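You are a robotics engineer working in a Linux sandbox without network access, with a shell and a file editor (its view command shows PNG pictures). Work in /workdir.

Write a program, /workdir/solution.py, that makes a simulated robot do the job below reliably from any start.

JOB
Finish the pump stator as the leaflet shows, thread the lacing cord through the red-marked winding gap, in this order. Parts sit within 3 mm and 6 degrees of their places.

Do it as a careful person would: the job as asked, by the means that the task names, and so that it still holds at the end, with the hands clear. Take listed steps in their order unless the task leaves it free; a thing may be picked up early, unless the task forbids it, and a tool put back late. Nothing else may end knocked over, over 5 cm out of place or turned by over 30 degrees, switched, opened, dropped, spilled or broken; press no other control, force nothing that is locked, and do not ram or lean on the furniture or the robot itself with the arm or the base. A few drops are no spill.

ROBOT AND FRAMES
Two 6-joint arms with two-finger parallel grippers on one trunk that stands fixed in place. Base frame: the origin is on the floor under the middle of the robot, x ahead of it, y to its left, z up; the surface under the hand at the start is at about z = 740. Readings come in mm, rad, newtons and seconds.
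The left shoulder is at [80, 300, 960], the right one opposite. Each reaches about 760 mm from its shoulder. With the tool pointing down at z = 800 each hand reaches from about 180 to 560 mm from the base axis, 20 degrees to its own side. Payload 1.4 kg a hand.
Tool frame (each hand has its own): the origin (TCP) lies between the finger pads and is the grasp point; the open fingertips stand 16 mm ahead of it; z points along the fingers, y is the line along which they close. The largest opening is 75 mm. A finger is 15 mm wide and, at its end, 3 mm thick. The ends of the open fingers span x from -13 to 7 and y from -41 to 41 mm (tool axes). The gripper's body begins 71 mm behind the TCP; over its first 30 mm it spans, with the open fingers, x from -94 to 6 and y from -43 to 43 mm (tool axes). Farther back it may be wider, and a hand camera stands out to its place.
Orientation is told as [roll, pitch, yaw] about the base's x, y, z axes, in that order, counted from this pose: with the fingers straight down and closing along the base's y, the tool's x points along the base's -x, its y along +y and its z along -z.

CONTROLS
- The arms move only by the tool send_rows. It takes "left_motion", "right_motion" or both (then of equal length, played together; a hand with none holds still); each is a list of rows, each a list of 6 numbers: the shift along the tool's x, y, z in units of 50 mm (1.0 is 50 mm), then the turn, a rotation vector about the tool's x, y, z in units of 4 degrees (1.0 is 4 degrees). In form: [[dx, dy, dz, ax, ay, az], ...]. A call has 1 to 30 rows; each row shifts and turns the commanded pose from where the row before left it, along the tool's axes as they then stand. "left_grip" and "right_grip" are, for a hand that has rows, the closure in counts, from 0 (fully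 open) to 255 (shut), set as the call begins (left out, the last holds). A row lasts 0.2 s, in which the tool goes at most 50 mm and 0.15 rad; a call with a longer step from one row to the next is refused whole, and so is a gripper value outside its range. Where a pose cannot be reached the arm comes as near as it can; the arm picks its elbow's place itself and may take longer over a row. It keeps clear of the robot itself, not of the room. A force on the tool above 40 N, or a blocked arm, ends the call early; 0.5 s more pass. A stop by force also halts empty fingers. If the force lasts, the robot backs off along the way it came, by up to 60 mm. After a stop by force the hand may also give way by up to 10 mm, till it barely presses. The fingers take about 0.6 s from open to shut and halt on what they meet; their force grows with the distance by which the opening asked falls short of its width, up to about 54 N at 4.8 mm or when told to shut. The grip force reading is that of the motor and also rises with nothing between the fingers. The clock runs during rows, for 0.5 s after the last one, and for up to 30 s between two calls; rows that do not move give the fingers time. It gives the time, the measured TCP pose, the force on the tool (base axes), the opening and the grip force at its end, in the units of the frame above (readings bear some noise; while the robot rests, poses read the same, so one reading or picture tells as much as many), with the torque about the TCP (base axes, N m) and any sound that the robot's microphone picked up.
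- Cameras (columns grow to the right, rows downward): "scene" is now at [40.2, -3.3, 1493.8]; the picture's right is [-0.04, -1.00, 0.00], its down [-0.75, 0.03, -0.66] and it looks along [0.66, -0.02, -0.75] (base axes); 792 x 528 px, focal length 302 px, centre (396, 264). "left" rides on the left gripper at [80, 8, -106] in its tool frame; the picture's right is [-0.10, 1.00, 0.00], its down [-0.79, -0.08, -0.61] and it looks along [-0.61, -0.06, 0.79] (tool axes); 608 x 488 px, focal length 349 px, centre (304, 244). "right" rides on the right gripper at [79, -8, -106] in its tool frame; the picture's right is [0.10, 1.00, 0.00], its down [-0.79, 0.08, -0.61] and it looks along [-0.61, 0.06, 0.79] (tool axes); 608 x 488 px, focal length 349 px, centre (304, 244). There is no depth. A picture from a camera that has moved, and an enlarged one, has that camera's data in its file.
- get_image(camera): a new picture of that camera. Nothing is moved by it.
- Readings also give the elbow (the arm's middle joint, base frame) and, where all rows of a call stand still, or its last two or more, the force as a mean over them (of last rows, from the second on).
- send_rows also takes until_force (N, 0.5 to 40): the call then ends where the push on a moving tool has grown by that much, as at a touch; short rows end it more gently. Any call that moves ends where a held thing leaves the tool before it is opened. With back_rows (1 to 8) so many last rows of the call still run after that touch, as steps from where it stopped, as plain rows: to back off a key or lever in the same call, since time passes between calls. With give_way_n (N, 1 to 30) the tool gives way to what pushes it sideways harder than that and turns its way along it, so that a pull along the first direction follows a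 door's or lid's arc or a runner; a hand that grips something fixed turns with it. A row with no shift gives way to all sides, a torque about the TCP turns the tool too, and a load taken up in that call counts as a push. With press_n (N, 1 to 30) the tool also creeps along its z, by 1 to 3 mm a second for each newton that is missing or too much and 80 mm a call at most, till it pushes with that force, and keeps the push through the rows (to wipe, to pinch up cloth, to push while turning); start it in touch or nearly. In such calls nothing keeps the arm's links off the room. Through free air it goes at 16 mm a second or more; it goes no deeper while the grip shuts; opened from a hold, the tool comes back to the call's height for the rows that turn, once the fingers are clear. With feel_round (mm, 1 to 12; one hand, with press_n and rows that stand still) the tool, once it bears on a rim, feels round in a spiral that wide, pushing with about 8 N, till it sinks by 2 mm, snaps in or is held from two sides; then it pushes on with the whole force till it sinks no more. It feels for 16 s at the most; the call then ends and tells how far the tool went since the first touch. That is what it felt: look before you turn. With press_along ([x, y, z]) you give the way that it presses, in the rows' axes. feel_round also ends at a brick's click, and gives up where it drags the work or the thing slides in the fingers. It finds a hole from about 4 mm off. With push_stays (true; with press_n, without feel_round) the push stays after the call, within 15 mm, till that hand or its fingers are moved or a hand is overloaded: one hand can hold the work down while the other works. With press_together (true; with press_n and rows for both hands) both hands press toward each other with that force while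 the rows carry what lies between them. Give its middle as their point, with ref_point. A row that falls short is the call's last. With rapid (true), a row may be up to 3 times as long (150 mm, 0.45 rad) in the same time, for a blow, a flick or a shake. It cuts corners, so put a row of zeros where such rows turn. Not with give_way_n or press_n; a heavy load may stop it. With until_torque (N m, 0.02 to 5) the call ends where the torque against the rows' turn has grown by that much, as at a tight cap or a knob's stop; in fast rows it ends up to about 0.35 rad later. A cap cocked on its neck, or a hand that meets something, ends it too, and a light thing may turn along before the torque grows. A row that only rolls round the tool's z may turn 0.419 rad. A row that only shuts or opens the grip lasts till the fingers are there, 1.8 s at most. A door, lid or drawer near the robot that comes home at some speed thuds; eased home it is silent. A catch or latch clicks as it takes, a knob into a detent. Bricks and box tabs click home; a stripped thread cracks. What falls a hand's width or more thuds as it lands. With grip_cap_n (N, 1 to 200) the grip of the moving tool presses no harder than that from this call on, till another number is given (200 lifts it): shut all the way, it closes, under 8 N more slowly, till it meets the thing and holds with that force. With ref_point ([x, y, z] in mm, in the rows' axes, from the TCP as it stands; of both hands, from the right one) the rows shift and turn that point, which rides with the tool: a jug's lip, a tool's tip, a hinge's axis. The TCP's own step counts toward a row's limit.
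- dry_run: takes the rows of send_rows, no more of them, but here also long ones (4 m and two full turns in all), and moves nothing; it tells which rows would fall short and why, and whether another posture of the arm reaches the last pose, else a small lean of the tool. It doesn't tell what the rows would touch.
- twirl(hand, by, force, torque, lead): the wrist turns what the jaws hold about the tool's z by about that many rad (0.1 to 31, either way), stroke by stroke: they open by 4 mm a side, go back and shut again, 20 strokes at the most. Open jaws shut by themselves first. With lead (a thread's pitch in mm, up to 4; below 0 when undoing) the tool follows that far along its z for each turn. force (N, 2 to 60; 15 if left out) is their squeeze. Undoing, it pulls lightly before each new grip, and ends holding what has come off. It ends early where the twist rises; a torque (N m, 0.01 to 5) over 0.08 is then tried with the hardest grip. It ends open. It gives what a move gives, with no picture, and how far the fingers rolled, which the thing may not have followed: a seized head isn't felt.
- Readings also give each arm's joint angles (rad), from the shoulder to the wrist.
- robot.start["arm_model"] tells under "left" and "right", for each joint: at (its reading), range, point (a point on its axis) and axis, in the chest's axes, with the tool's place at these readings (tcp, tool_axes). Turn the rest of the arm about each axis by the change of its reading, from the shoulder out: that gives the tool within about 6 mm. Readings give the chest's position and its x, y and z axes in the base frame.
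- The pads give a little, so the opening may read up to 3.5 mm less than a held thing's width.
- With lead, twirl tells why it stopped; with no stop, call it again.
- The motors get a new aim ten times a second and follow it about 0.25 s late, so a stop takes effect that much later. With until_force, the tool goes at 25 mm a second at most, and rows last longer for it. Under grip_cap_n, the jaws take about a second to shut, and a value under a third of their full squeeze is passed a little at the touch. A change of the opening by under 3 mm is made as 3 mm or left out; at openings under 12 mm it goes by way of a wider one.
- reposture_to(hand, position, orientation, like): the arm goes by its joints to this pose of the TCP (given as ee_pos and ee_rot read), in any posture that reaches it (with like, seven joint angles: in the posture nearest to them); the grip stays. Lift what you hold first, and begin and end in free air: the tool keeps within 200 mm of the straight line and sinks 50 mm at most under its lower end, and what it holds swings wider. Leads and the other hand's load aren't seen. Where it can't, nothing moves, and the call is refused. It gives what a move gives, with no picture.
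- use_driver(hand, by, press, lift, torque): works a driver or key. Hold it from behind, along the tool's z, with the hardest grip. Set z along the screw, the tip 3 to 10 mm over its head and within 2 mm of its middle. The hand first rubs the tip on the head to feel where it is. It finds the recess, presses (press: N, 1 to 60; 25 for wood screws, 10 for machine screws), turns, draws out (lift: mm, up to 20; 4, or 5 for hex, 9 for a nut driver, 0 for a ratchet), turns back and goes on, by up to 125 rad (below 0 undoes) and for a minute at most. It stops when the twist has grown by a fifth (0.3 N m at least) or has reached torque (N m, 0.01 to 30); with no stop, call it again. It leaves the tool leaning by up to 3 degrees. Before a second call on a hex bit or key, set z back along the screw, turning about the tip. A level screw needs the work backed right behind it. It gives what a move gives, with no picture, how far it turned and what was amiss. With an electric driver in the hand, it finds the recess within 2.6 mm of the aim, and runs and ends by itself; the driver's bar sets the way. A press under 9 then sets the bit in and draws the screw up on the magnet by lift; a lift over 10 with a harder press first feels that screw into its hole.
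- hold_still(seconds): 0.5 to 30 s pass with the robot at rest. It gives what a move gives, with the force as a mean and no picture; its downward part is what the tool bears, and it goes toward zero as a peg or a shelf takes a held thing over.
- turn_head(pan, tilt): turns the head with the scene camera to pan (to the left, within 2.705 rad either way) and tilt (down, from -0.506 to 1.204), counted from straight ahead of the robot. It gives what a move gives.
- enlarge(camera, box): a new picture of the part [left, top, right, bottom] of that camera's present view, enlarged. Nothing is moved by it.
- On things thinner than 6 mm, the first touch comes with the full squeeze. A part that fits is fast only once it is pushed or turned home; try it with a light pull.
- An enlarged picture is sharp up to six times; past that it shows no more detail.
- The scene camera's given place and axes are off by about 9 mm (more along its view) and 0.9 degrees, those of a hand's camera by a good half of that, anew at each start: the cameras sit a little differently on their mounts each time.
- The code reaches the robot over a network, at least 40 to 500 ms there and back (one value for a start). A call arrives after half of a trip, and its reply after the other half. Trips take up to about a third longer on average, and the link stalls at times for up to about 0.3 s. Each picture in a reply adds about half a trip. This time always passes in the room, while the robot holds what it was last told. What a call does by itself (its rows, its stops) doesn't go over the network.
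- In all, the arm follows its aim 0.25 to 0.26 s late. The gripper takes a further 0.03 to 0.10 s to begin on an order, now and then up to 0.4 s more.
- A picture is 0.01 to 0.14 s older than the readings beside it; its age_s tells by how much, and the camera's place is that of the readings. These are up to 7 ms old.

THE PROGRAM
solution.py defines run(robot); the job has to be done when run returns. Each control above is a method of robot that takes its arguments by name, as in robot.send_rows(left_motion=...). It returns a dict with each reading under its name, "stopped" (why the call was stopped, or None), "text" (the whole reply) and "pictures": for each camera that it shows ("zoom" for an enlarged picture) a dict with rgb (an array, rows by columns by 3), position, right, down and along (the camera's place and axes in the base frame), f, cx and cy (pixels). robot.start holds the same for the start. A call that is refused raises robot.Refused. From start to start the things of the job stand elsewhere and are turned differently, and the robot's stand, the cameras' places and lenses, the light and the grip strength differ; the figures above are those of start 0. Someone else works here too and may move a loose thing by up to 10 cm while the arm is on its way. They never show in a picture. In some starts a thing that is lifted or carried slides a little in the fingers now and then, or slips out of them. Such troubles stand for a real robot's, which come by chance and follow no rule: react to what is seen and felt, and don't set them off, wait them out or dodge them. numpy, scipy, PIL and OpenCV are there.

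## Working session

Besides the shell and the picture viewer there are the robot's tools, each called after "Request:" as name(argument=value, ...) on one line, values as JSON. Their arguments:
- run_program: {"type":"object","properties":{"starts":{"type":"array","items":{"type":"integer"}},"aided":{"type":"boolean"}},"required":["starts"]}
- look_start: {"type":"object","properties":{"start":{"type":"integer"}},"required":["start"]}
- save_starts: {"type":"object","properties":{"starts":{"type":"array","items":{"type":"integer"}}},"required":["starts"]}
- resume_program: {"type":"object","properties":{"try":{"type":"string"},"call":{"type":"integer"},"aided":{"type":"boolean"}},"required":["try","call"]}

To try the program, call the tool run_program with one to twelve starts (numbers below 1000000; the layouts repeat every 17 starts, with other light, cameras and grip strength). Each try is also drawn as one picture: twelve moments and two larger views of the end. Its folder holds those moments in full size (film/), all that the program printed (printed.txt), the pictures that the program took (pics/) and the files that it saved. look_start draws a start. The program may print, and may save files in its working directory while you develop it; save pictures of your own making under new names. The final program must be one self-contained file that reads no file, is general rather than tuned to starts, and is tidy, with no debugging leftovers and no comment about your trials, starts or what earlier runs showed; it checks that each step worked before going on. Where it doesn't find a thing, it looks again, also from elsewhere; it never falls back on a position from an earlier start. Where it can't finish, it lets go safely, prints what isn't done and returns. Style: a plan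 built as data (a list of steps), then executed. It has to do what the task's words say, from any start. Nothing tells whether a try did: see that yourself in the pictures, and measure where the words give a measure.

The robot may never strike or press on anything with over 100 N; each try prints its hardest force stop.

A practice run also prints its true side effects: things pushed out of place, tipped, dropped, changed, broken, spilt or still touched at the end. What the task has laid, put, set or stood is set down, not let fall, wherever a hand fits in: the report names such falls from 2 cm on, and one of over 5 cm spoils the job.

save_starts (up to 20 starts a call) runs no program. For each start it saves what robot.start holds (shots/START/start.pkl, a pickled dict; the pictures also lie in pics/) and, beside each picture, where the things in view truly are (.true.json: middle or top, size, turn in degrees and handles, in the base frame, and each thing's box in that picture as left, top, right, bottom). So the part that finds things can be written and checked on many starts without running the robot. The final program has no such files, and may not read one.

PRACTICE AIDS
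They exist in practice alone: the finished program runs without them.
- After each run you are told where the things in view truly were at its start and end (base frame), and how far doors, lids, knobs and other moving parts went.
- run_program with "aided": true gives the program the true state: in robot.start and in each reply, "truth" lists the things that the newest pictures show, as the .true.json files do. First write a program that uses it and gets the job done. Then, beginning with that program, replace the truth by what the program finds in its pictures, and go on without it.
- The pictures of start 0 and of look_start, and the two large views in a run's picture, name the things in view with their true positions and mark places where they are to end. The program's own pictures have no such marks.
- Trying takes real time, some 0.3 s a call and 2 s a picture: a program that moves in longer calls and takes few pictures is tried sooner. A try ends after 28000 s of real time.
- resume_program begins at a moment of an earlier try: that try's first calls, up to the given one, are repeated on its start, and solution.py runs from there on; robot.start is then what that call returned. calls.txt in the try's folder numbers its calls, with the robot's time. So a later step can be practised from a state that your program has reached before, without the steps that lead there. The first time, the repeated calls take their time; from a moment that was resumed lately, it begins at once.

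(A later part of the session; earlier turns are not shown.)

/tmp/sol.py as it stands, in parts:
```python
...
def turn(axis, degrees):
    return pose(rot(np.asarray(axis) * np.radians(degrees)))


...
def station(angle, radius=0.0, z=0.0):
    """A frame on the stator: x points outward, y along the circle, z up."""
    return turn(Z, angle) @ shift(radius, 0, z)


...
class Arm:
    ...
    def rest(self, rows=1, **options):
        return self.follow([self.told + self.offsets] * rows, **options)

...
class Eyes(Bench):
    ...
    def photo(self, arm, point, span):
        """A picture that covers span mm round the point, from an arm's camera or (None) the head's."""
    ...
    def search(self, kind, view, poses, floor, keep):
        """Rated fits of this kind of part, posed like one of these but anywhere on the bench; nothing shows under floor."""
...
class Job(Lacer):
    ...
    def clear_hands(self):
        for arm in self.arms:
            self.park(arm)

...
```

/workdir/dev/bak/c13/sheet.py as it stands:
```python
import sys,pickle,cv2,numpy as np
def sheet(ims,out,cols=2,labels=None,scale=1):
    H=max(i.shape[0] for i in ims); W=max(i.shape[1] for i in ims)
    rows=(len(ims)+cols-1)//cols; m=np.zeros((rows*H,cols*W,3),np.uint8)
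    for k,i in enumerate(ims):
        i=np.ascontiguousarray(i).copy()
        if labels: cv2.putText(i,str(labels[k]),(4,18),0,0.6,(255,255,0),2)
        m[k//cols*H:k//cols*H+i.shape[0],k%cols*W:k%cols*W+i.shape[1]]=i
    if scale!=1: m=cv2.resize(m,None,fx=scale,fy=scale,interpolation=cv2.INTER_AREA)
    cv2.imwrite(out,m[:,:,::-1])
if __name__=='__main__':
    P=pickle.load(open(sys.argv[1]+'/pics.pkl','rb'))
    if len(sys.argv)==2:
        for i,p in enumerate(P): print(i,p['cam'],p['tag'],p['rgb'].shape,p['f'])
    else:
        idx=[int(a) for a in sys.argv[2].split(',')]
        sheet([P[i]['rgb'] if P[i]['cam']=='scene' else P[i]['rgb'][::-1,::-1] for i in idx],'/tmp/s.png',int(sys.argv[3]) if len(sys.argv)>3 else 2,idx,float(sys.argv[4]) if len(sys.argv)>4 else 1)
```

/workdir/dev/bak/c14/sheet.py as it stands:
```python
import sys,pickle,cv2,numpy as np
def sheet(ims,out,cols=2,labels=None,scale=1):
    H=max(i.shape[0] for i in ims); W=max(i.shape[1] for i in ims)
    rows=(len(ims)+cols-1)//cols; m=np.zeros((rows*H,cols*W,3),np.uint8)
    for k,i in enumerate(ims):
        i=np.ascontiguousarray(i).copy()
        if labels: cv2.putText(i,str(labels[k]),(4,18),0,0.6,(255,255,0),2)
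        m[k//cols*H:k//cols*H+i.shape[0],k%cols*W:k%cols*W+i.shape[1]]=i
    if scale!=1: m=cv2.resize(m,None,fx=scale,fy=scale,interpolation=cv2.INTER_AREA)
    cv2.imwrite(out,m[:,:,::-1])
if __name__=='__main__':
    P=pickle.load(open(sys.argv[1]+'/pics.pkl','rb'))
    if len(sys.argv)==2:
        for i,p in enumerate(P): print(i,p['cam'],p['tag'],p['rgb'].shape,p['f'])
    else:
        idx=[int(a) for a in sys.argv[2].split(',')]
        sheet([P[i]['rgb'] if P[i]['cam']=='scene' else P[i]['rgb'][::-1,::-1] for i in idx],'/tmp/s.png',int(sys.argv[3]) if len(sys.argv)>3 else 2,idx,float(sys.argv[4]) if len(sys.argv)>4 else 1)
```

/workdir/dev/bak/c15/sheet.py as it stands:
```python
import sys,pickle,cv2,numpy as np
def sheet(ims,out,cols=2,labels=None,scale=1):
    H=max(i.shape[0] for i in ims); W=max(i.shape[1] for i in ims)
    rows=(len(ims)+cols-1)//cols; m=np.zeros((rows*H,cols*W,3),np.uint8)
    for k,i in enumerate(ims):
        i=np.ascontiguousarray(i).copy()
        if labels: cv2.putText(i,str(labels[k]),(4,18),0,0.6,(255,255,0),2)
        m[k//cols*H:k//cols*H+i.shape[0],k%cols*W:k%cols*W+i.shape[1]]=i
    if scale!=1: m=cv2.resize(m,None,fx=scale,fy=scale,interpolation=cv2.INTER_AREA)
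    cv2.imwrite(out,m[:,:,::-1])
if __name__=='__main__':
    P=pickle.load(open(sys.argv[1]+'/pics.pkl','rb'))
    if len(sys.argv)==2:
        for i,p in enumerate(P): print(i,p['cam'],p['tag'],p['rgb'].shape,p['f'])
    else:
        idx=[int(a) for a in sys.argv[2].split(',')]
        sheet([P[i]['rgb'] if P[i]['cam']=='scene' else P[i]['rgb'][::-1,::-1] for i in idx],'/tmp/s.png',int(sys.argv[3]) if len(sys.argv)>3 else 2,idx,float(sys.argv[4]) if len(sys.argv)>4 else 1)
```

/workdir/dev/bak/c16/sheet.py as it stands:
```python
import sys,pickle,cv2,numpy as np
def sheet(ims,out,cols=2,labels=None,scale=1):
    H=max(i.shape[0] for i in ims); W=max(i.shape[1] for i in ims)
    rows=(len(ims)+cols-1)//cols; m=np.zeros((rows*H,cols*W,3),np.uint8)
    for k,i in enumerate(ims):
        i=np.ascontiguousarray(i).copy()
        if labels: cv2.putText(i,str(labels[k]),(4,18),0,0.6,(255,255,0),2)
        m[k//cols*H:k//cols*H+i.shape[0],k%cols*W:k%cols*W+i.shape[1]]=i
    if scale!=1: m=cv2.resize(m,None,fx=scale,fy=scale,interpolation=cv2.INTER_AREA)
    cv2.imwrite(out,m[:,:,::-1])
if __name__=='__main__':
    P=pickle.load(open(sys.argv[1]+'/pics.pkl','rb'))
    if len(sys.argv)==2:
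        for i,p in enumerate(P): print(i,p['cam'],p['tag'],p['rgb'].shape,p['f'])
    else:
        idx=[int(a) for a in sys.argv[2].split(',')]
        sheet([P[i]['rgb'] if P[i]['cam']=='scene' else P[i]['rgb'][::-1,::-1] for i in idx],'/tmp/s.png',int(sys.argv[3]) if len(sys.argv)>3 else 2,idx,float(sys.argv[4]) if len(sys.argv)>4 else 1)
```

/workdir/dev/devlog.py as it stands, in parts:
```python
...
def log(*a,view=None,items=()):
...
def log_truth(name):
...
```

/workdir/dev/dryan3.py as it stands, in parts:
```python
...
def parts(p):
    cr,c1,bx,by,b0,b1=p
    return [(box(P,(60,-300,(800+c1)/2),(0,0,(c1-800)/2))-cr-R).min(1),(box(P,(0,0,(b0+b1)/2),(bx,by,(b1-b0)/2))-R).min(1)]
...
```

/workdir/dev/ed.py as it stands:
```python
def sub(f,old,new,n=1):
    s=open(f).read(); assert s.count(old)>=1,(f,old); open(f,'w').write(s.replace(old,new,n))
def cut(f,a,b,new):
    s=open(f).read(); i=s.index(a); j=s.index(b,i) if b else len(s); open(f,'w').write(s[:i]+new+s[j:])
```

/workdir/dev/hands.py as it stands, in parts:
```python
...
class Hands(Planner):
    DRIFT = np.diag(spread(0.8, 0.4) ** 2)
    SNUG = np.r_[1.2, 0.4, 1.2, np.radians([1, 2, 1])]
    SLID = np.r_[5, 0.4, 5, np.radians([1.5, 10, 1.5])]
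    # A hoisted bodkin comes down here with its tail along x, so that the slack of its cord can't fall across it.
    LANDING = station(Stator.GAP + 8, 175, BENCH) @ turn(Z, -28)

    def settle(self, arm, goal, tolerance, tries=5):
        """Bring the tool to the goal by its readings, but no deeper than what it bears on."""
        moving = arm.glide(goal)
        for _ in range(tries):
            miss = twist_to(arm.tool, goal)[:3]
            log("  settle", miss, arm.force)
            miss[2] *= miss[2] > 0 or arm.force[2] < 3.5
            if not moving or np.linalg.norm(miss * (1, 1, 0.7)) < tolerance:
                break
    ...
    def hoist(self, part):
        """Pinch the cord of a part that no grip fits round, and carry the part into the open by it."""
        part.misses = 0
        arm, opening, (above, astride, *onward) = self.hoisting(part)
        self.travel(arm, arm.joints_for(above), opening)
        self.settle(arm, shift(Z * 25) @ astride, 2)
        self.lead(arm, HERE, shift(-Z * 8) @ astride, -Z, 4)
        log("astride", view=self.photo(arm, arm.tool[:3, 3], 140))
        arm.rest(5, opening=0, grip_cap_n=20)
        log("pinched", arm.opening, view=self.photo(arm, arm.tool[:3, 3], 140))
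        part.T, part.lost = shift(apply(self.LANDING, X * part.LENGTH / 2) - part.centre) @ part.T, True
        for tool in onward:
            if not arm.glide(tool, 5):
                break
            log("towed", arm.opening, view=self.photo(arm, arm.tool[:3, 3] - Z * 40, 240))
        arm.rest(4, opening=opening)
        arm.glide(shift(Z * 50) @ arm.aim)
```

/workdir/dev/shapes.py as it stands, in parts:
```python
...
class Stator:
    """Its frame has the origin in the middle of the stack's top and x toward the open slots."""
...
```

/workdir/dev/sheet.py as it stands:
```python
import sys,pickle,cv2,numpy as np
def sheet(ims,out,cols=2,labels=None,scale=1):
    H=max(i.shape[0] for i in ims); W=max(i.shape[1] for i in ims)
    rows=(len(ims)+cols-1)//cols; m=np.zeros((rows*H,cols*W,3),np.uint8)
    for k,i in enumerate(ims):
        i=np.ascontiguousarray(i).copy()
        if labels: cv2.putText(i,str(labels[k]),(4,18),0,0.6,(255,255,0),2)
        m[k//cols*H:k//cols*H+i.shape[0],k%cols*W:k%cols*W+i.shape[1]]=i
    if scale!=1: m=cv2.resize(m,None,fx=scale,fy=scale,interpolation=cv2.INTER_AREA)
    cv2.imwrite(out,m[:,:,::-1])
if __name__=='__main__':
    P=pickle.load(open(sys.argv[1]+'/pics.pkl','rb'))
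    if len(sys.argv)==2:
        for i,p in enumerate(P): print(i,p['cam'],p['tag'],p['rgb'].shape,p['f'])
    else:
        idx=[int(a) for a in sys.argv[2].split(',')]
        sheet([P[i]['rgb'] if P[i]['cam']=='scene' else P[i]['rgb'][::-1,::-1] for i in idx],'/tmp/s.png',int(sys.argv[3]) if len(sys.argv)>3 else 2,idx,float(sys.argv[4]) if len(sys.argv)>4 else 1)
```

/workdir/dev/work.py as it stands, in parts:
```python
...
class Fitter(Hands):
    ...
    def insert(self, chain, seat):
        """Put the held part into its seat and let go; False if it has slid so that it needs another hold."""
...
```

View /tmp/s.png

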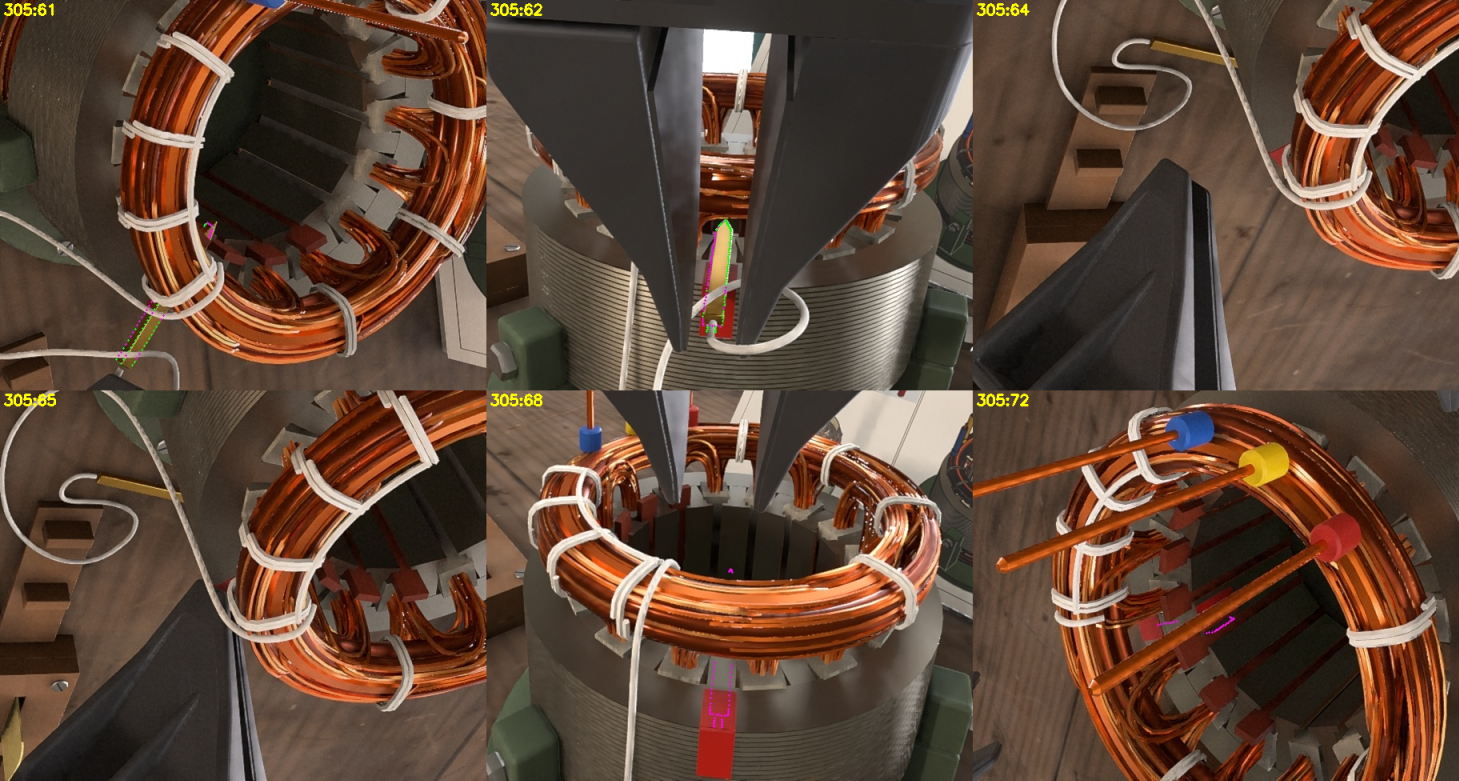

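```bash
cd /workdir/dev; rm -rf ../runs/057_*/{ov,cp,pics} ; python3 - <<'E'
import sys; sys.path.insert(0,'.')
from ed import *
sub('hands.py','''        arm.rest(5, opening=0, grip_cap_n=20)
''','''        arm.rest(14, opening=0, grip_cap_n=self.PINCH)
''')
sub('hands.py','''    LANDING = station(Stator.GAP + 8, 175, BENCH) @ turn(Z, -28)
''','''    LANDING = station(Stator.GAP + 8, 175, BENCH) @ turn(Z, -28)
    PINCH = 5.0
''')
E
cat > drive.json <<'E'
{"all":{"limit":9000,"light":1,"skip":[5,6,7,8,9,10,11,12,13,14,15,16],"stop":18,
"after":"b=job.parts[-1]; job.hoist(b); log('landed',view=job.photo(None,b.centre,260)); job.clear_hands(); log('landed',view=job.photo(None,b.centre,260)); log_truth('bodkin')"}}
E
cat ovs.py; cat devlog.py | head -80
```

```text
import sys,cv2
from sheet import sheet
ims=[];lab=[]
for a in sys.argv[3:]:
    run,idx=a.split(':')
    for i in idx.split(','):
        ims.append(cv2.imread(f'/workdir/runs/{run}/ov/{int(i):03d}.jpg')[:,:,::-1]); lab.append(run.split('start')[1]+':'+i)
sheet(ims,'/tmp/s.png',int(sys.argv[1]),lab,float(sys.argv[2]))
"""development logging: log() prints to log.txt and keeps overlays"""
import builtins,time,os,pickle,cv2,numpy as np
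import vision
np.set_printoptions(precision=2,suppress=True,linewidth=200)
T0=time.time(); N=[0]; STATE={'calls':0}
def fmt(a):
    if isinstance(a,(float,np.floating)): return f'{a:.2f}'
    if isinstance(a,np.ndarray) and a.shape==(6,) and STATE.get('deg',True): return str(np.r_[a[:3],np.degrees(a[3:])])
    return str(a).replace('np.float64','').replace('np.float32','').replace('array','')
def overlay(view,items):
    im=view.rgb.copy()
    for shape,T in items:
        e=vision.seen_edges(shape,T,view)
        if len(e)==0: continue
        e=vision.moved(T,e); px,n,_=vision.image_edges(view,e); off,st=vision.seek_edges(view,e,2.5)
        for p,o,s in zip(px,off,st):
            cv2.circle(im,(int(round(p[0])),int(round(p[1]))),1,(0,255,0) if s>0.2 and abs(o)<1.2 else (255,0,255),-1)
    return im[::-1,::-1] if view.size[0]<700 else im
def log(*a,view=None,items=()):
    tag=''
    if view is not None and not STATE.get('offline'):
        os.makedirs('ov',exist_ok=True); N[0]+=1; tag=f'[ov{N[0]}]'
        cv2.imwrite(f'ov/{N[0]:03d}.jpg',overlay(view,items)[:,:,::-1])
        if not STATE.get('light'): pickle.dump(dict(png=cv2.imencode('.png',view.rgb)[1],f=view.f,centre=view.centre,T=view.T,items=[(type(s).__name__,T) for s,T in items]),open(f'ov/{N[0]:03d}.pkl','wb'))
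    line=f"{time.time()-T0:5.0f} c{STATE.get('calls',0)} t{STATE.get('time',0):.0f} "+' '.join(fmt(x) for x in a)+' '+tag
    if STATE.get('offline'): print(line)
    else:
        with open('log.txt','a') as f: f.write(line+'\n')
builtins.log=log
class Spy:
    """counts calls, keeps the truth"""
    def __init__(s,robot):
        s.r=robot; s.start=robot.start; s.Refused=robot.Refused; s.truth=robot.start.get('truth')
        log('wall clock',time.time())
    def __getattr__(s,name):
        def call(**k):
            if time.time()-T0>STATE.get('limit',1e9) or os.path.exists('STOP') or os.path.exists('/workdir/dev/STOP'): raise RuntimeError('time limit')
            r=getattr(s.r,name)(**k); STATE['calls']=STATE.get('calls',0)+1
            if 'time' in r: STATE['time']=r['time']
            if r.get('truth'): s.truth=STATE['truth']=r['truth']
            if r.get('stopped'): log('STOPPED',r['stopped'])
            snd=[l for l in r.get('text','').split('\n') if 'sound' in l or 'heard' in l or 'short' in l]
            if snd: log('TEXT',snd)
            return r
        return call
import copy
def checkpoint(b,tag=''):
    """save the program's state beside the number of calls made"""
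    if STATE.get('offline'): return
    holders=[b]+b.arms; robot=b.robot
    for h in holders: h.robot=None
    try:
        os.makedirs('cp',exist_ok=True); pickle.dump(b,open(f"cp/{STATE['calls']}.pkl",'wb'))
    finally:
        for h in holders: h.robot=robot
    log('CHECKPOINT',STATE['calls'],tag)
builtins.checkpoint=checkpoint
def restore(robot,run,call,cls=None):
    b=pickle.load(open(f'/workdir/runs/{run}/cp/{call}.pkl','rb')); STATE['calls']=call
    if cls: b.__class__=cls
    for h in [b]+b.arms: h.robot=robot
    for a in b.arms:
        if not hasattr(a,'untrimmed'): a.untrimmed=None
        if not hasattr(a,'expected'): a.expected=a.in_hand
    if isinstance(b.racks,list):
        import shapes; r=b.racks; b.racks={shapes.Sleeve:r[:3],shapes.Separator:r[3:6]+r[12:],shapes.Wedge:r[6:12]}
    for p in b.parts: p.__dict__={**type(p)(p.T).__dict__,**p.__dict__}
    for st in getattr(b,'steps',[]):
        for a in st.arguments:
            if type(a).__name__=='Gap': a.__dict__.update(type(a)().__dict__)
    return b
def load(run,k):
    d=pickle.load(open(f'/workdir/runs/{run}/ov/{k:03d}.pkl','rb'))
    rgb=cv2.imdecode(d['png'],1); T=d['T']
    v=vision.View(dict(rgb=rgb,f=d['f'],cx=d['centre'][0]+.5,cy=d['centre'][1]+.5,right=T[:3,0],down=T[:3,1],along=T[:3,2],position=T[:3,3]))
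    v.items=d['items']; return v

LAY=[(600,50),(550,50),(550,0),(600,0),(550,100),(500,150),(550,-50),(600,-50)]
SOF={0:0,1:1,4:1,5:1,9:1,13:1,15:1,2:2,3:3,8:3,14:3,6:4,12:4,7:5,16:5,10:6,11:7}
def log_truth(name):
```

Request:
run_program(starts=[50,101,169,305,84,152,16,67], aided=true)

```text
start 50: the program ran to its end; ended at 211 s after 75 calls; force stops 0; side effects: none; picture: runs/059_start50/film.png
truly, at the start (base frame, mm): slot wedge middle [446.0, 465.0, 779.0], turned -90.0 degrees; slot wedge middle [446.0, 429.0, 779.0], turned -90.0 degrees; slot wedge middle [446.0, 393.0, 779.0], turned -90.0 degrees; slot wedge middle [446.0, 357.0, 779.0], turned -90.0 degrees; slot wedge middle [446.0, 321.0, 779.0], turned -90.0 degrees; slot wedge middle [446.0, 285.0, 779.0], turned -90.0 degrees; phase separator middle [425.0, -100.0, 766.0], turned -90.0 degrees; phase separator middle [425.0, -148.0, 766.0], turned -90.0 degrees; phase separator middle [425.0, -196.0, 766.0], turned -90.0 degrees; red lead sleeve middle [425.0, -282.0, 782.0], turned -90.0 degrees; yellow lead sleeve middle [425.0, -319.0, 782.0], turned -90.0 degrees; blue lead sleeve middle [425.0, -245.0, 782.0], turned -90.0 degrees; lacing cord middle [406.0, 47.0, 772.0]; red-marked winding gap top [454.0, 104.0, 843.0], turned -45.0 degrees; lacing bodkin middle [443.0, -6.0, 742.0], turned -90.0 degrees; pump stator leaflet middle [758.0, 133.0, 873.0], turned -85.0 degrees
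truly, at the end (base frame, mm): slot wedge middle [446.0, 465.0, 779.0], turned -90.0 degrees; slot wedge middle [446.0, 429.0, 779.0], turned -90.0 degrees; slot wedge middle [446.0, 393.0, 779.0], turned -90.0 degrees; slot wedge middle [446.0, 357.0, 779.0], turned -90.0 degrees; slot wedge middle [446.0, 321.0, 779.0], turned -90.0 degrees; slot wedge middle [446.0, 285.0, 779.0], turned -90.0 degrees; phase separator middle [425.0, -100.0, 766.0], turned -90.0 degrees; phase separator middle [425.0, -148.0, 766.0], turned -90.0 degrees; phase separator middle [425.0, -196.0, 766.0], turned -90.0 degrees; red lead sleeve middle [425.0, -282.0, 782.0], turned -90.0 degrees; yellow lead sleeve middle [425.0, -319.0, 782.0], turned -90.0 degrees; blue lead sleeve middle [425.0, -245.0, 782.0], turned -90.0 degrees; lacing cord middle [373.0, 55.0, 772.0]; red-marked winding gap top [454.0, 104.0, 843.0], turned -45.0 degrees; yellow patch lead middle [400.0, 649.0, 743.0]; blue patch lead middle [500.0, 649.0, 743.0]

start 101: the program ran to its end; ended at 206 s after 74 calls; force stops 0; side effects: none; picture: runs/059_start101/film.png
truly, at the start (base frame, mm): slot wedge middle [446.0, 465.0, 779.0], turned -90.0 degrees; slot wedge middle [446.0, 429.0, 779.0], turned -90.0 degrees; slot wedge middle [446.0, 393.0, 779.0], turned -90.0 degrees; slot wedge middle [446.0, 357.0, 779.0], turned -90.0 degrees; slot wedge middle [446.0, 321.0, 779.0], turned -90.0 degrees; slot wedge middle [446.0, 285.0, 779.0], turned -90.0 degrees; phase separator middle [425.0, -100.0, 766.0], turned -90.0 degrees; phase separator middle [425.0, -148.0, 766.0], turned -90.0 degrees; phase separator middle [425.0, -196.0, 766.0], turned -90.0 degrees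; red lead sleeve middle [425.0, -282.0, 782.0], turned -90.0 degrees; yellow lead sleeve middle [425.0, -319.0, 782.0], turned -90.0 degrees; blue lead sleeve middle [425.0, -245.0, 782.0], turned -90.0 degrees; lacing cord middle [406.0, 47.0, 772.0]; red-marked winding gap top [454.0, 104.0, 843.0], turned -45.0 degrees; lacing bodkin middle [443.0, -6.0, 742.0], turned -90.0 degrees; pump stator leaflet middle [758.0, 133.0, 873.0], turned -85.0 degrees
truly, at the end (base frame, mm): slot wedge middle [446.0, 465.0, 779.0], turned -90.0 degrees; slot wedge middle [446.0, 429.0, 779.0], turned -90.0 degrees; slot wedge middle [446.0, 393.0, 779.0], turned -90.0 degrees; slot wedge middle [446.0, 357.0, 779.0], turned -90.0 degrees; slot wedge middle [446.0, 321.0, 779.0], turned -90.0 degrees; slot wedge middle [446.0, 285.0, 779.0], turned -90.0 degrees; phase separator middle [425.0, -100.0, 766.0], turned -90.0 degrees; phase separator middle [425.0, -148.0, 766.0], turned -90.0 degrees; phase separator middle [425.0, -196.0, 766.0], turned -90.0 degrees; red lead sleeve middle [425.0, -282.0, 782.0], turned -90.0 degrees; yellow lead sleeve middle [425.0, -319.0, 782.0], turned -90.0 degrees; blue lead sleeve middle [425.0, -245.0, 782.0], turned -90.0 degrees; lacing cord middle [399.0, 41.0, 771.0]; red-marked winding gap top [454.0, 104.0, 843.0], turned -45.0 degrees; yellow patch lead middle [400.0, 649.0, 743.0]; blue patch lead middle [500.0, 649.0, 743.0]

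start 169: the program ran to its end; ended at 201 s after 76 calls; force stops 0; side effects: none; picture: runs/059_start169/film.png
truly, at the start (base frame, mm): slot wedge middle [446.0, 465.0, 779.0], turned -90.0 degrees; slot wedge middle [446.0, 429.0, 779.0], turned -90.0 degrees; slot wedge middle [446.0, 393.0, 779.0], turned -90.0 degrees; slot wedge middle [446.0, 357.0, 779.0], turned -90.0 degrees; slot wedge middle [446.0, 321.0, 779.0], turned -90.0 degrees; slot wedge middle [446.0, 285.0, 779.0], turned -90.0 degrees; phase separator middle [425.0, -100.0, 766.0], turned -90.0 degrees; phase separator middle [425.0, -148.0, 766.0], turned -90.0 degrees; phase separator middle [425.0, -196.0, 766.0], turned -90.0 degrees; red lead sleeve middle [425.0, -282.0, 782.0], turned -90.0 degrees; yellow lead sleeve middle [425.0, -319.0, 782.0], turned -90.0 degrees; blue lead sleeve middle [425.0, -245.0, 782.0], turned -90.0 degrees; lacing cord middle [406.0, 47.0, 772.0]; red-marked winding gap top [454.0, 104.0, 843.0], turned -45.0 degrees; lacing bodkin middle [443.0, -6.0, 742.0], turned -90.0 degrees; yellow patch lead middle [400.0, 649.0, 743.0]
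truly, at the end (base frame, mm): slot wedge middle [446.0, 465.0, 779.0], turned -90.0 degrees; slot wedge middle [446.0, 429.0, 779.0], turned -90.0 degrees; slot wedge middle [446.0, 393.0, 779.0], turned -90.0 degrees; slot wedge middle [446.0, 357.0, 779.0], turned -90.0 degrees; slot wedge middle [446.0, 321.0, 779.0], turned -90.0 degrees; slot wedge middle [446.0, 285.0, 779.0], turned -90.0 degrees; phase separator middle [425.0, -100.0, 766.0], turned -90.0 degrees; phase separator middle [425.0, -148.0, 766.0], turned -90.0 degrees; phase separator middle [425.0, -196.0, 766.0], turned -90.0 degrees; red lead sleeve middle [425.0, -282.0, 782.0], turned -90.0 degrees; yellow lead sleeve middle [425.0, -319.0, 782.0], turned -90.0 degrees; blue lead sleeve middle [425.0, -245.0, 782.0], turned -90.0 degrees; lacing cord middle [372.0, 54.0, 772.0]; red-marked winding gap top [454.0, 104.0, 843.0], turned -45.0 degrees; yellow patch lead middle [400.0, 649.0, 743.0]; blue patch lead middle [500.0, 649.0, 743.0]

start 305: the program ran to its end; ended at 197 s after 75 calls; force stops 0; side effects: none; picture: runs/059_start305/film.png
truly, at the start (base frame, mm): slot wedge middle [446.0, 465.0, 779.0], turned -90.0 degrees; slot wedge middle [446.0, 429.0, 779.0], turned -90.0 degrees; slot wedge middle [446.0, 393.0, 779.0], turned -90.0 degrees; slot wedge middle [446.0, 357.0, 779.0], turned -90.0 degrees; slot wedge middle [446.0, 321.0, 779.0], turned -90.0 degrees; slot wedge middle [446.0, 285.0, 779.0], turned -90.0 degrees; phase separator middle [425.0, -100.0, 766.0], turned -90.0 degrees; phase separator middle [425.0, -148.0, 766.0], turned -90.0 degrees; phase separator middle [425.0, -196.0, 766.0], turned -90.0 degrees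; red lead sleeve middle [425.0, -282.0, 782.0], turned -90.0 degrees; yellow lead sleeve middle [425.0, -319.0, 782.0], turned -90.0 degrees; blue lead sleeve middle [425.0, -245.0, 782.0], turned -90.0 degrees; lacing cord middle [406.0, 47.0, 772.0]; red-marked winding gap top [454.0, 104.0, 843.0], turned -45.0 degrees; lacing bodkin middle [443.0, -6.0, 742.0], turned -90.0 degrees; blue patch lead middle [500.0, 649.0, 743.0]
truly, at the end (base frame, mm): slot wedge middle [446.0, 465.0, 779.0], turned -90.0 degrees; slot wedge middle [446.0, 429.0, 779.0], turned -90.0 degrees; slot wedge middle [446.0, 393.0, 779.0], turned -90.0 degrees; slot wedge middle [446.0, 357.0, 779.0], turned -90.0 degrees; slot wedge middle [446.0, 321.0, 779.0], turned -90.0 degrees; slot wedge middle [446.0, 285.0, 779.0], turned -90.0 degrees; phase separator middle [425.0, -100.0, 766.0], turned -90.0 degrees; phase separator middle [425.0, -148.0, 766.0], turned -90.0 degrees; phase separator middle [425.0, -196.0, 766.0], turned -90.0 degrees; red lead sleeve middle [425.0, -282.0, 782.0], turned -90.0 degrees; yellow lead sleeve middle [425.0, -319.0, 782.0], turned -90.0 degrees; blue lead sleeve middle [425.0, -245.0, 782.0], turned -90.0 degrees; lacing cord middle [373.0, 56.0, 772.0]; red-marked winding gap top [454.0, 104.0, 843.0], turned -45.0 degrees; yellow patch lead middle [400.0, 649.0, 743.0]; blue patch lead middle [500.0, 649.0, 743.0]

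start 84: the program ran to its end; ended at 219 s after 77 calls; force stops 0; side effects: none; picture: runs/059_start84/film.png
truly, at the start (base frame, mm): slot wedge middle [446.0, 465.0, 779.0], turned -90.0 degrees; slot wedge middle [446.0, 429.0, 779.0], turned -90.0 degrees; slot wedge middle [446.0, 393.0, 779.0], turned -90.0 degrees; slot wedge middle [446.0, 357.0, 779.0], turned -90.0 degrees; slot wedge middle [446.0, 321.0, 779.0], turned -90.0 degrees; slot wedge middle [446.0, 285.0, 779.0], turned -90.0 degrees; phase separator middle [425.0, -100.0, 766.0], turned -90.0 degrees; phase separator middle [425.0, -148.0, 766.0], turned -90.0 degrees; phase separator middle [425.0, -196.0, 766.0], turned -90.0 degrees; red lead sleeve middle [425.0, -282.0, 782.0], turned -90.0 degrees; yellow lead sleeve middle [425.0, -319.0, 782.0], turned -90.0 degrees; blue lead sleeve middle [425.0, -245.0, 782.0], turned -90.0 degrees; lacing cord middle [406.0, 47.0, 772.0]; red-marked winding gap top [454.0, 104.0, 843.0], turned -45.0 degrees; lacing bodkin middle [443.0, -6.0, 742.0], turned -90.0 degrees; blue patch lead middle [500.0, 649.0, 743.0]
truly, at the end (base frame, mm): slot wedge middle [446.0, 465.0, 779.0], turned -90.0 degrees; slot wedge middle [446.0, 429.0, 779.0], turned -90.0 degrees; slot wedge middle [446.0, 393.0, 779.0], turned -90.0 degrees; slot wedge middle [446.0, 357.0, 779.0], turned -90.0 degrees; slot wedge middle [446.0, 321.0, 779.0], turned -90.0 degrees; slot wedge middle [446.0, 285.0, 779.0], turned -90.0 degrees; phase separator middle [425.0, -100.0, 766.0], turned -90.0 degrees; phase separator middle [425.0, -148.0, 766.0], turned -90.0 degrees; phase separator middle [425.0, -196.0, 766.0], turned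 -90.0 degrees; red lead sleeve middle [425.0, -282.0, 782.0], turned -90.0 degrees; yellow lead sleeve middle [425.0, -319.0, 782.0], turned -90.0 degrees; blue lead sleeve middle [425.0, -245.0, 782.0], turned -90.0 degrees; lacing cord middle [406.0, 47.0, 772.0]; red-marked winding gap top [454.0, 104.0, 843.0], turned -45.0 degrees; yellow patch lead middle [400.0, 649.0, 743.0]; blue patch lead middle [500.0, 649.0, 743.0]

start 152: the program ran to its end; ended at 193 s after 76 calls; force stops 0; side effects: none; picture: runs/059_start152/film.png
truly, at the start (base frame, mm): slot wedge middle [446.0, 465.0, 779.0], turned -90.0 degrees; slot wedge middle [446.0, 429.0, 779.0], turned -90.0 degrees; slot wedge middle [446.0, 393.0, 779.0], turned -90.0 degrees; slot wedge middle [446.0, 357.0, 779.0], turned -90.0 degrees; slot wedge middle [446.0, 321.0, 779.0], turned -90.0 degrees; slot wedge middle [446.0, 285.0, 779.0], turned -90.0 degrees; phase separator middle [425.0, -100.0, 766.0], turned -90.0 degrees; phase separator middle [425.0, -148.0, 766.0], turned -90.0 degrees; phase separator middle [425.0, -196.0, 766.0], turned -90.0 degrees; red lead sleeve middle [425.0, -282.0, 782.0], turned -90.0 degrees; yellow lead sleeve middle [425.0, -319.0, 782.0], turned -90.0 degrees; blue lead sleeve middle [425.0, -245.0, 782.0], turned -90.0 degrees; lacing cord middle [406.0, 47.0, 772.0]; red-marked winding gap top [454.0, 104.0, 843.0], turned -45.0 degrees; lacing bodkin middle [443.0, -6.0, 742.0], turned -90.0 degrees; blue patch lead middle [500.0, 649.0, 743.0]
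truly, at the end (base frame, mm): slot wedge middle [446.0, 465.0, 779.0], turned -90.0 degrees; slot wedge middle [446.0, 429.0, 779.0], turned -90.0 degrees; slot wedge middle [446.0, 393.0, 779.0], turned -90.0 degrees; slot wedge middle [446.0, 357.0, 779.0], turned -90.0 degrees; slot wedge middle [446.0, 321.0, 779.0], turned -90.0 degrees; slot wedge middle [446.0, 285.0, 779.0], turned -90.0 degrees; phase separator middle [425.0, -100.0, 766.0], turned -90.0 degrees; phase separator middle [425.0, -148.0, 766.0], turned -90.0 degrees; phase separator middle [425.0, -196.0, 766.0], turned -90.0 degrees; red lead sleeve middle [425.0, -282.0, 782.0], turned -90.0 degrees; yellow lead sleeve middle [425.0, -319.0, 782.0], turned -90.0 degrees; blue lead sleeve middle [425.0, -245.0, 782.0], turned -90.0 degrees; lacing cord middle [373.0, 55.0, 772.0]; red-marked winding gap top [454.0, 104.0, 843.0], turned -45.0 degrees; yellow patch lead middle [400.0, 649.0, 743.0]; blue patch lead middle [500.0, 649.0, 743.0]

start 16: the program ran to its end; ended at 194 s after 74 calls; force stops 0; side effects: none; picture: runs/059_start16/film.png
truly, at the start (base frame, mm): slot wedge middle [446.0, 465.0, 779.0], turned -90.0 degrees; slot wedge middle [446.0, 429.0, 779.0], turned -90.0 degrees; slot wedge middle [446.0, 393.0, 779.0], turned -90.0 degrees; slot wedge middle [446.0, 357.0, 779.0], turned -90.0 degrees; slot wedge middle [446.0, 321.0, 779.0], turned -90.0 degrees; slot wedge middle [446.0, 285.0, 779.0], turned -90.0 degrees; phase separator middle [425.0, -100.0, 766.0], turned -90.0 degrees; phase separator middle [425.0, -148.0, 766.0], turned -90.0 degrees; phase separator middle [425.0, -196.0, 766.0], turned -90.0 degrees;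 red lead sleeve middle [425.0, -282.0, 782.0], turned -90.0 degrees; yellow lead sleeve middle [425.0, -319.0, 782.0], turned -90.0 degrees; blue lead sleeve middle [425.0, -245.0, 782.0], turned -90.0 degrees; lacing cord middle [406.0, 47.0, 772.0]; red-marked winding gap top [454.0, 104.0, 843.0], turned -45.0 degrees; lacing bodkin middle [443.0, -6.0, 742.0], turned -90.0 degrees; pump stator leaflet middle [758.0, 133.0, 873.0], turned -85.0 degrees
truly, at the end (base frame, mm): slot wedge middle [446.0, 465.0, 779.0], turned -90.0 degrees; slot wedge middle [446.0, 429.0, 779.0], turned -90.0 degrees; slot wedge middle [446.0, 393.0, 779.0], turned -90.0 degrees; slot wedge middle [446.0, 357.0, 779.0], turned -90.0 degrees; slot wedge middle [446.0, 321.0, 779.0], turned -90.0 degrees; slot wedge middle [446.0, 285.0, 779.0], turned -90.0 degrees; phase separator middle [425.0, -100.0, 766.0], turned -90.0 degrees; phase separator middle [425.0, -148.0, 766.0], turned -90.0 degrees; phase separator middle [425.0, -196.0, 766.0], turned -90.0 degrees; red lead sleeve middle [425.0, -282.0, 782.0], turned -90.0 degrees; yellow lead sleeve middle [425.0, -319.0, 782.0], turned -90.0 degrees; blue lead sleeve middle [425.0, -245.0, 782.0], turned -90.0 degrees; lacing cord middle [374.0, 56.0, 771.0]; red-marked winding gap top [454.0, 104.0, 843.0], turned -45.0 degrees; yellow patch lead middle [400.0, 649.0, 743.0]; blue patch lead middle [500.0, 649.0, 743.0]

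start 67: the program ran to its end; ended at 199 s after 74 calls; force stops 0; side effects: none; picture: runs/059_start67/film.png
truly, at the start (base frame, mm): slot wedge middle [446.0, 465.0, 779.0], turned -90.0 degrees; slot wedge middle [446.0, 429.0, 779.0], turned -90.0 degrees; slot wedge middle [446.0, 393.0, 779.0], turned -90.0 degrees; slot wedge middle [446.0, 357.0, 779.0], turned -90.0 degrees; slot wedge middle [446.0, 321.0, 779.0], turned -90.0 degrees; slot wedge middle [446.0, 285.0, 779.0], turned -90.0 degrees; phase separator middle [425.0, -100.0, 766.0], turned -90.0 degrees; phase separator middle [425.0, -148.0, 766.0], turned -90.0 degrees; phase separator middle [425.0, -196.0, 766.0], turned -90.0 degrees; red lead sleeve middle [425.0, -282.0, 782.0], turned -90.0 degrees; yellow lead sleeve middle [425.0, -319.0, 782.0], turned -90.0 degrees; blue lead sleeve middle [425.0, -245.0, 782.0], turned -90.0 degrees; lacing cord middle [406.0, 47.0, 772.0]; red-marked winding gap top [454.0, 104.0, 843.0], turned -45.0 degrees; lacing bodkin middle [443.0, -6.0, 742.0], turned -90.0 degrees; blue patch lead middle [500.0, 649.0, 743.0]
truly, at the end (base frame, mm): slot wedge middle [446.0, 465.0, 779.0], turned -90.0 degrees; slot wedge middle [446.0, 429.0, 779.0], turned -90.0 degrees; slot wedge middle [446.0, 393.0, 779.0], turned -90.0 degrees; slot wedge middle [446.0, 357.0, 779.0], turned -90.0 degrees; slot wedge middle [446.0, 321.0, 779.0], turned -90.0 degrees; slot wedge middle [446.0, 285.0, 779.0], turned -90.0 degrees; phase separator middle [425.0, -100.0, 766.0], turned -90.0 degrees; phase separator middle [425.0, -148.0, 766.0], turned -90.0 degrees; phase separator middle [425.0, -196.0, 766.0], turned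 -90.0 degrees; red lead sleeve middle [425.0, -282.0, 782.0], turned -90.0 degrees; yellow lead sleeve middle [425.0, -319.0, 782.0], turned -90.0 degrees; blue lead sleeve middle [425.0, -245.0, 782.0], turned -90.0 degrees; lacing cord middle [366.0, 54.0, 772.0]; red-marked winding gap top [454.0, 104.0, 843.0], turned -45.0 degrees; yellow patch lead middle [400.0, 649.0, 743.0]; blue patch lead middle [500.0, 649.0, 743.0]
```

```bash
cd /workdir/dev; cat > hs.py <<'E'
import sys,glob,re,subprocess
args=[]
pick=[int(x) for x in sys.argv[2].split(',')]
for d in sorted(glob.glob(f'/workdir/runs/{sys.argv[1]}_start*')):
    L=open(d+'/log.txt').read().split('\n')
    idx=[re.search(r'\[ov(\d+)\]',l).group(1) for l in L if re.search(r' (astride|pinched|towed|landed|freed) .*\[ov',l)]
    print(d.split('/')[-1],[l.split(' ',3)[-1][-70:] for l in L if ' tow ' in l or 'TRUTH' in l][1:])
    if idx: args.append(d.split('/')[-1]+':'+','.join(idx[k] for k in pick if k<len(idx)))
subprocess.run(['./py','ovs.py',str(len(pick)),sys.argv[3]]+args)
E
./py hs.py 059 1,3,4,6,8,10 0.36
```

```text
059_start101 ['ght [-0.11  0.08 -0.99] [-0.59 -0.81  0.  ] [-100.66 -189.51  -93.5 ] ', 'c73 t205 TRUTH  ', 'c74 t205 TRUTH  ']
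059_start152 ['ght [-0.11  0.08 -0.99] [-0.58 -0.81  0.  ] [-100.97 -189.45  -93.5 ] ', 'c75 t192 TRUTH  ', 'c76 t192 TRUTH  ']
059_start16 ['ght [-0.11  0.08 -0.99] [-0.59 -0.81  0.  ] [-101.07 -189.25  -93.5 ] ', 'c73 t194 TRUTH  ', 'c74 t194 TRUTH  ']
059_start169 ['ght [-0.11  0.08 -0.99] [-0.58 -0.81  0.  ] [ -99.98 -189.34  -93.5 ] ', 'c75 t200 TRUTH  ', 'c76 t200 TRUTH  ']
059_start305 ['ght [-0.11  0.08 -0.99] [-0.58 -0.81  0.  ] [ -99.39 -190.78  -93.5 ] ', 'c74 t196 TRUTH  ', 'c75 t196 TRUTH  ']
059_start50 ['ght [-0.11  0.08 -0.99] [-0.58 -0.81  0.  ] [ -99.91 -188.83  -93.5 ] ', 'c74 t210 TRUTH  ', 'c75 t210 TRUTH  ']
059_start67 ['ght [-0.11  0.08 -0.99] [-0.58 -0.81  0.  ] [-100.01 -189.39  -93.5 ] ', 'c73 t198 TRUTH  ', 'c74 t198 TRUTH  ']
059_start84 ['eft [-0.12 -0.07 -0.99] [ 0.53 -0.84  0.  ] [-104.54 -197.79  -93.5 ] ', 'c76 t217 TRUTH  ', 'c77 t217 TRUTH  ']
```

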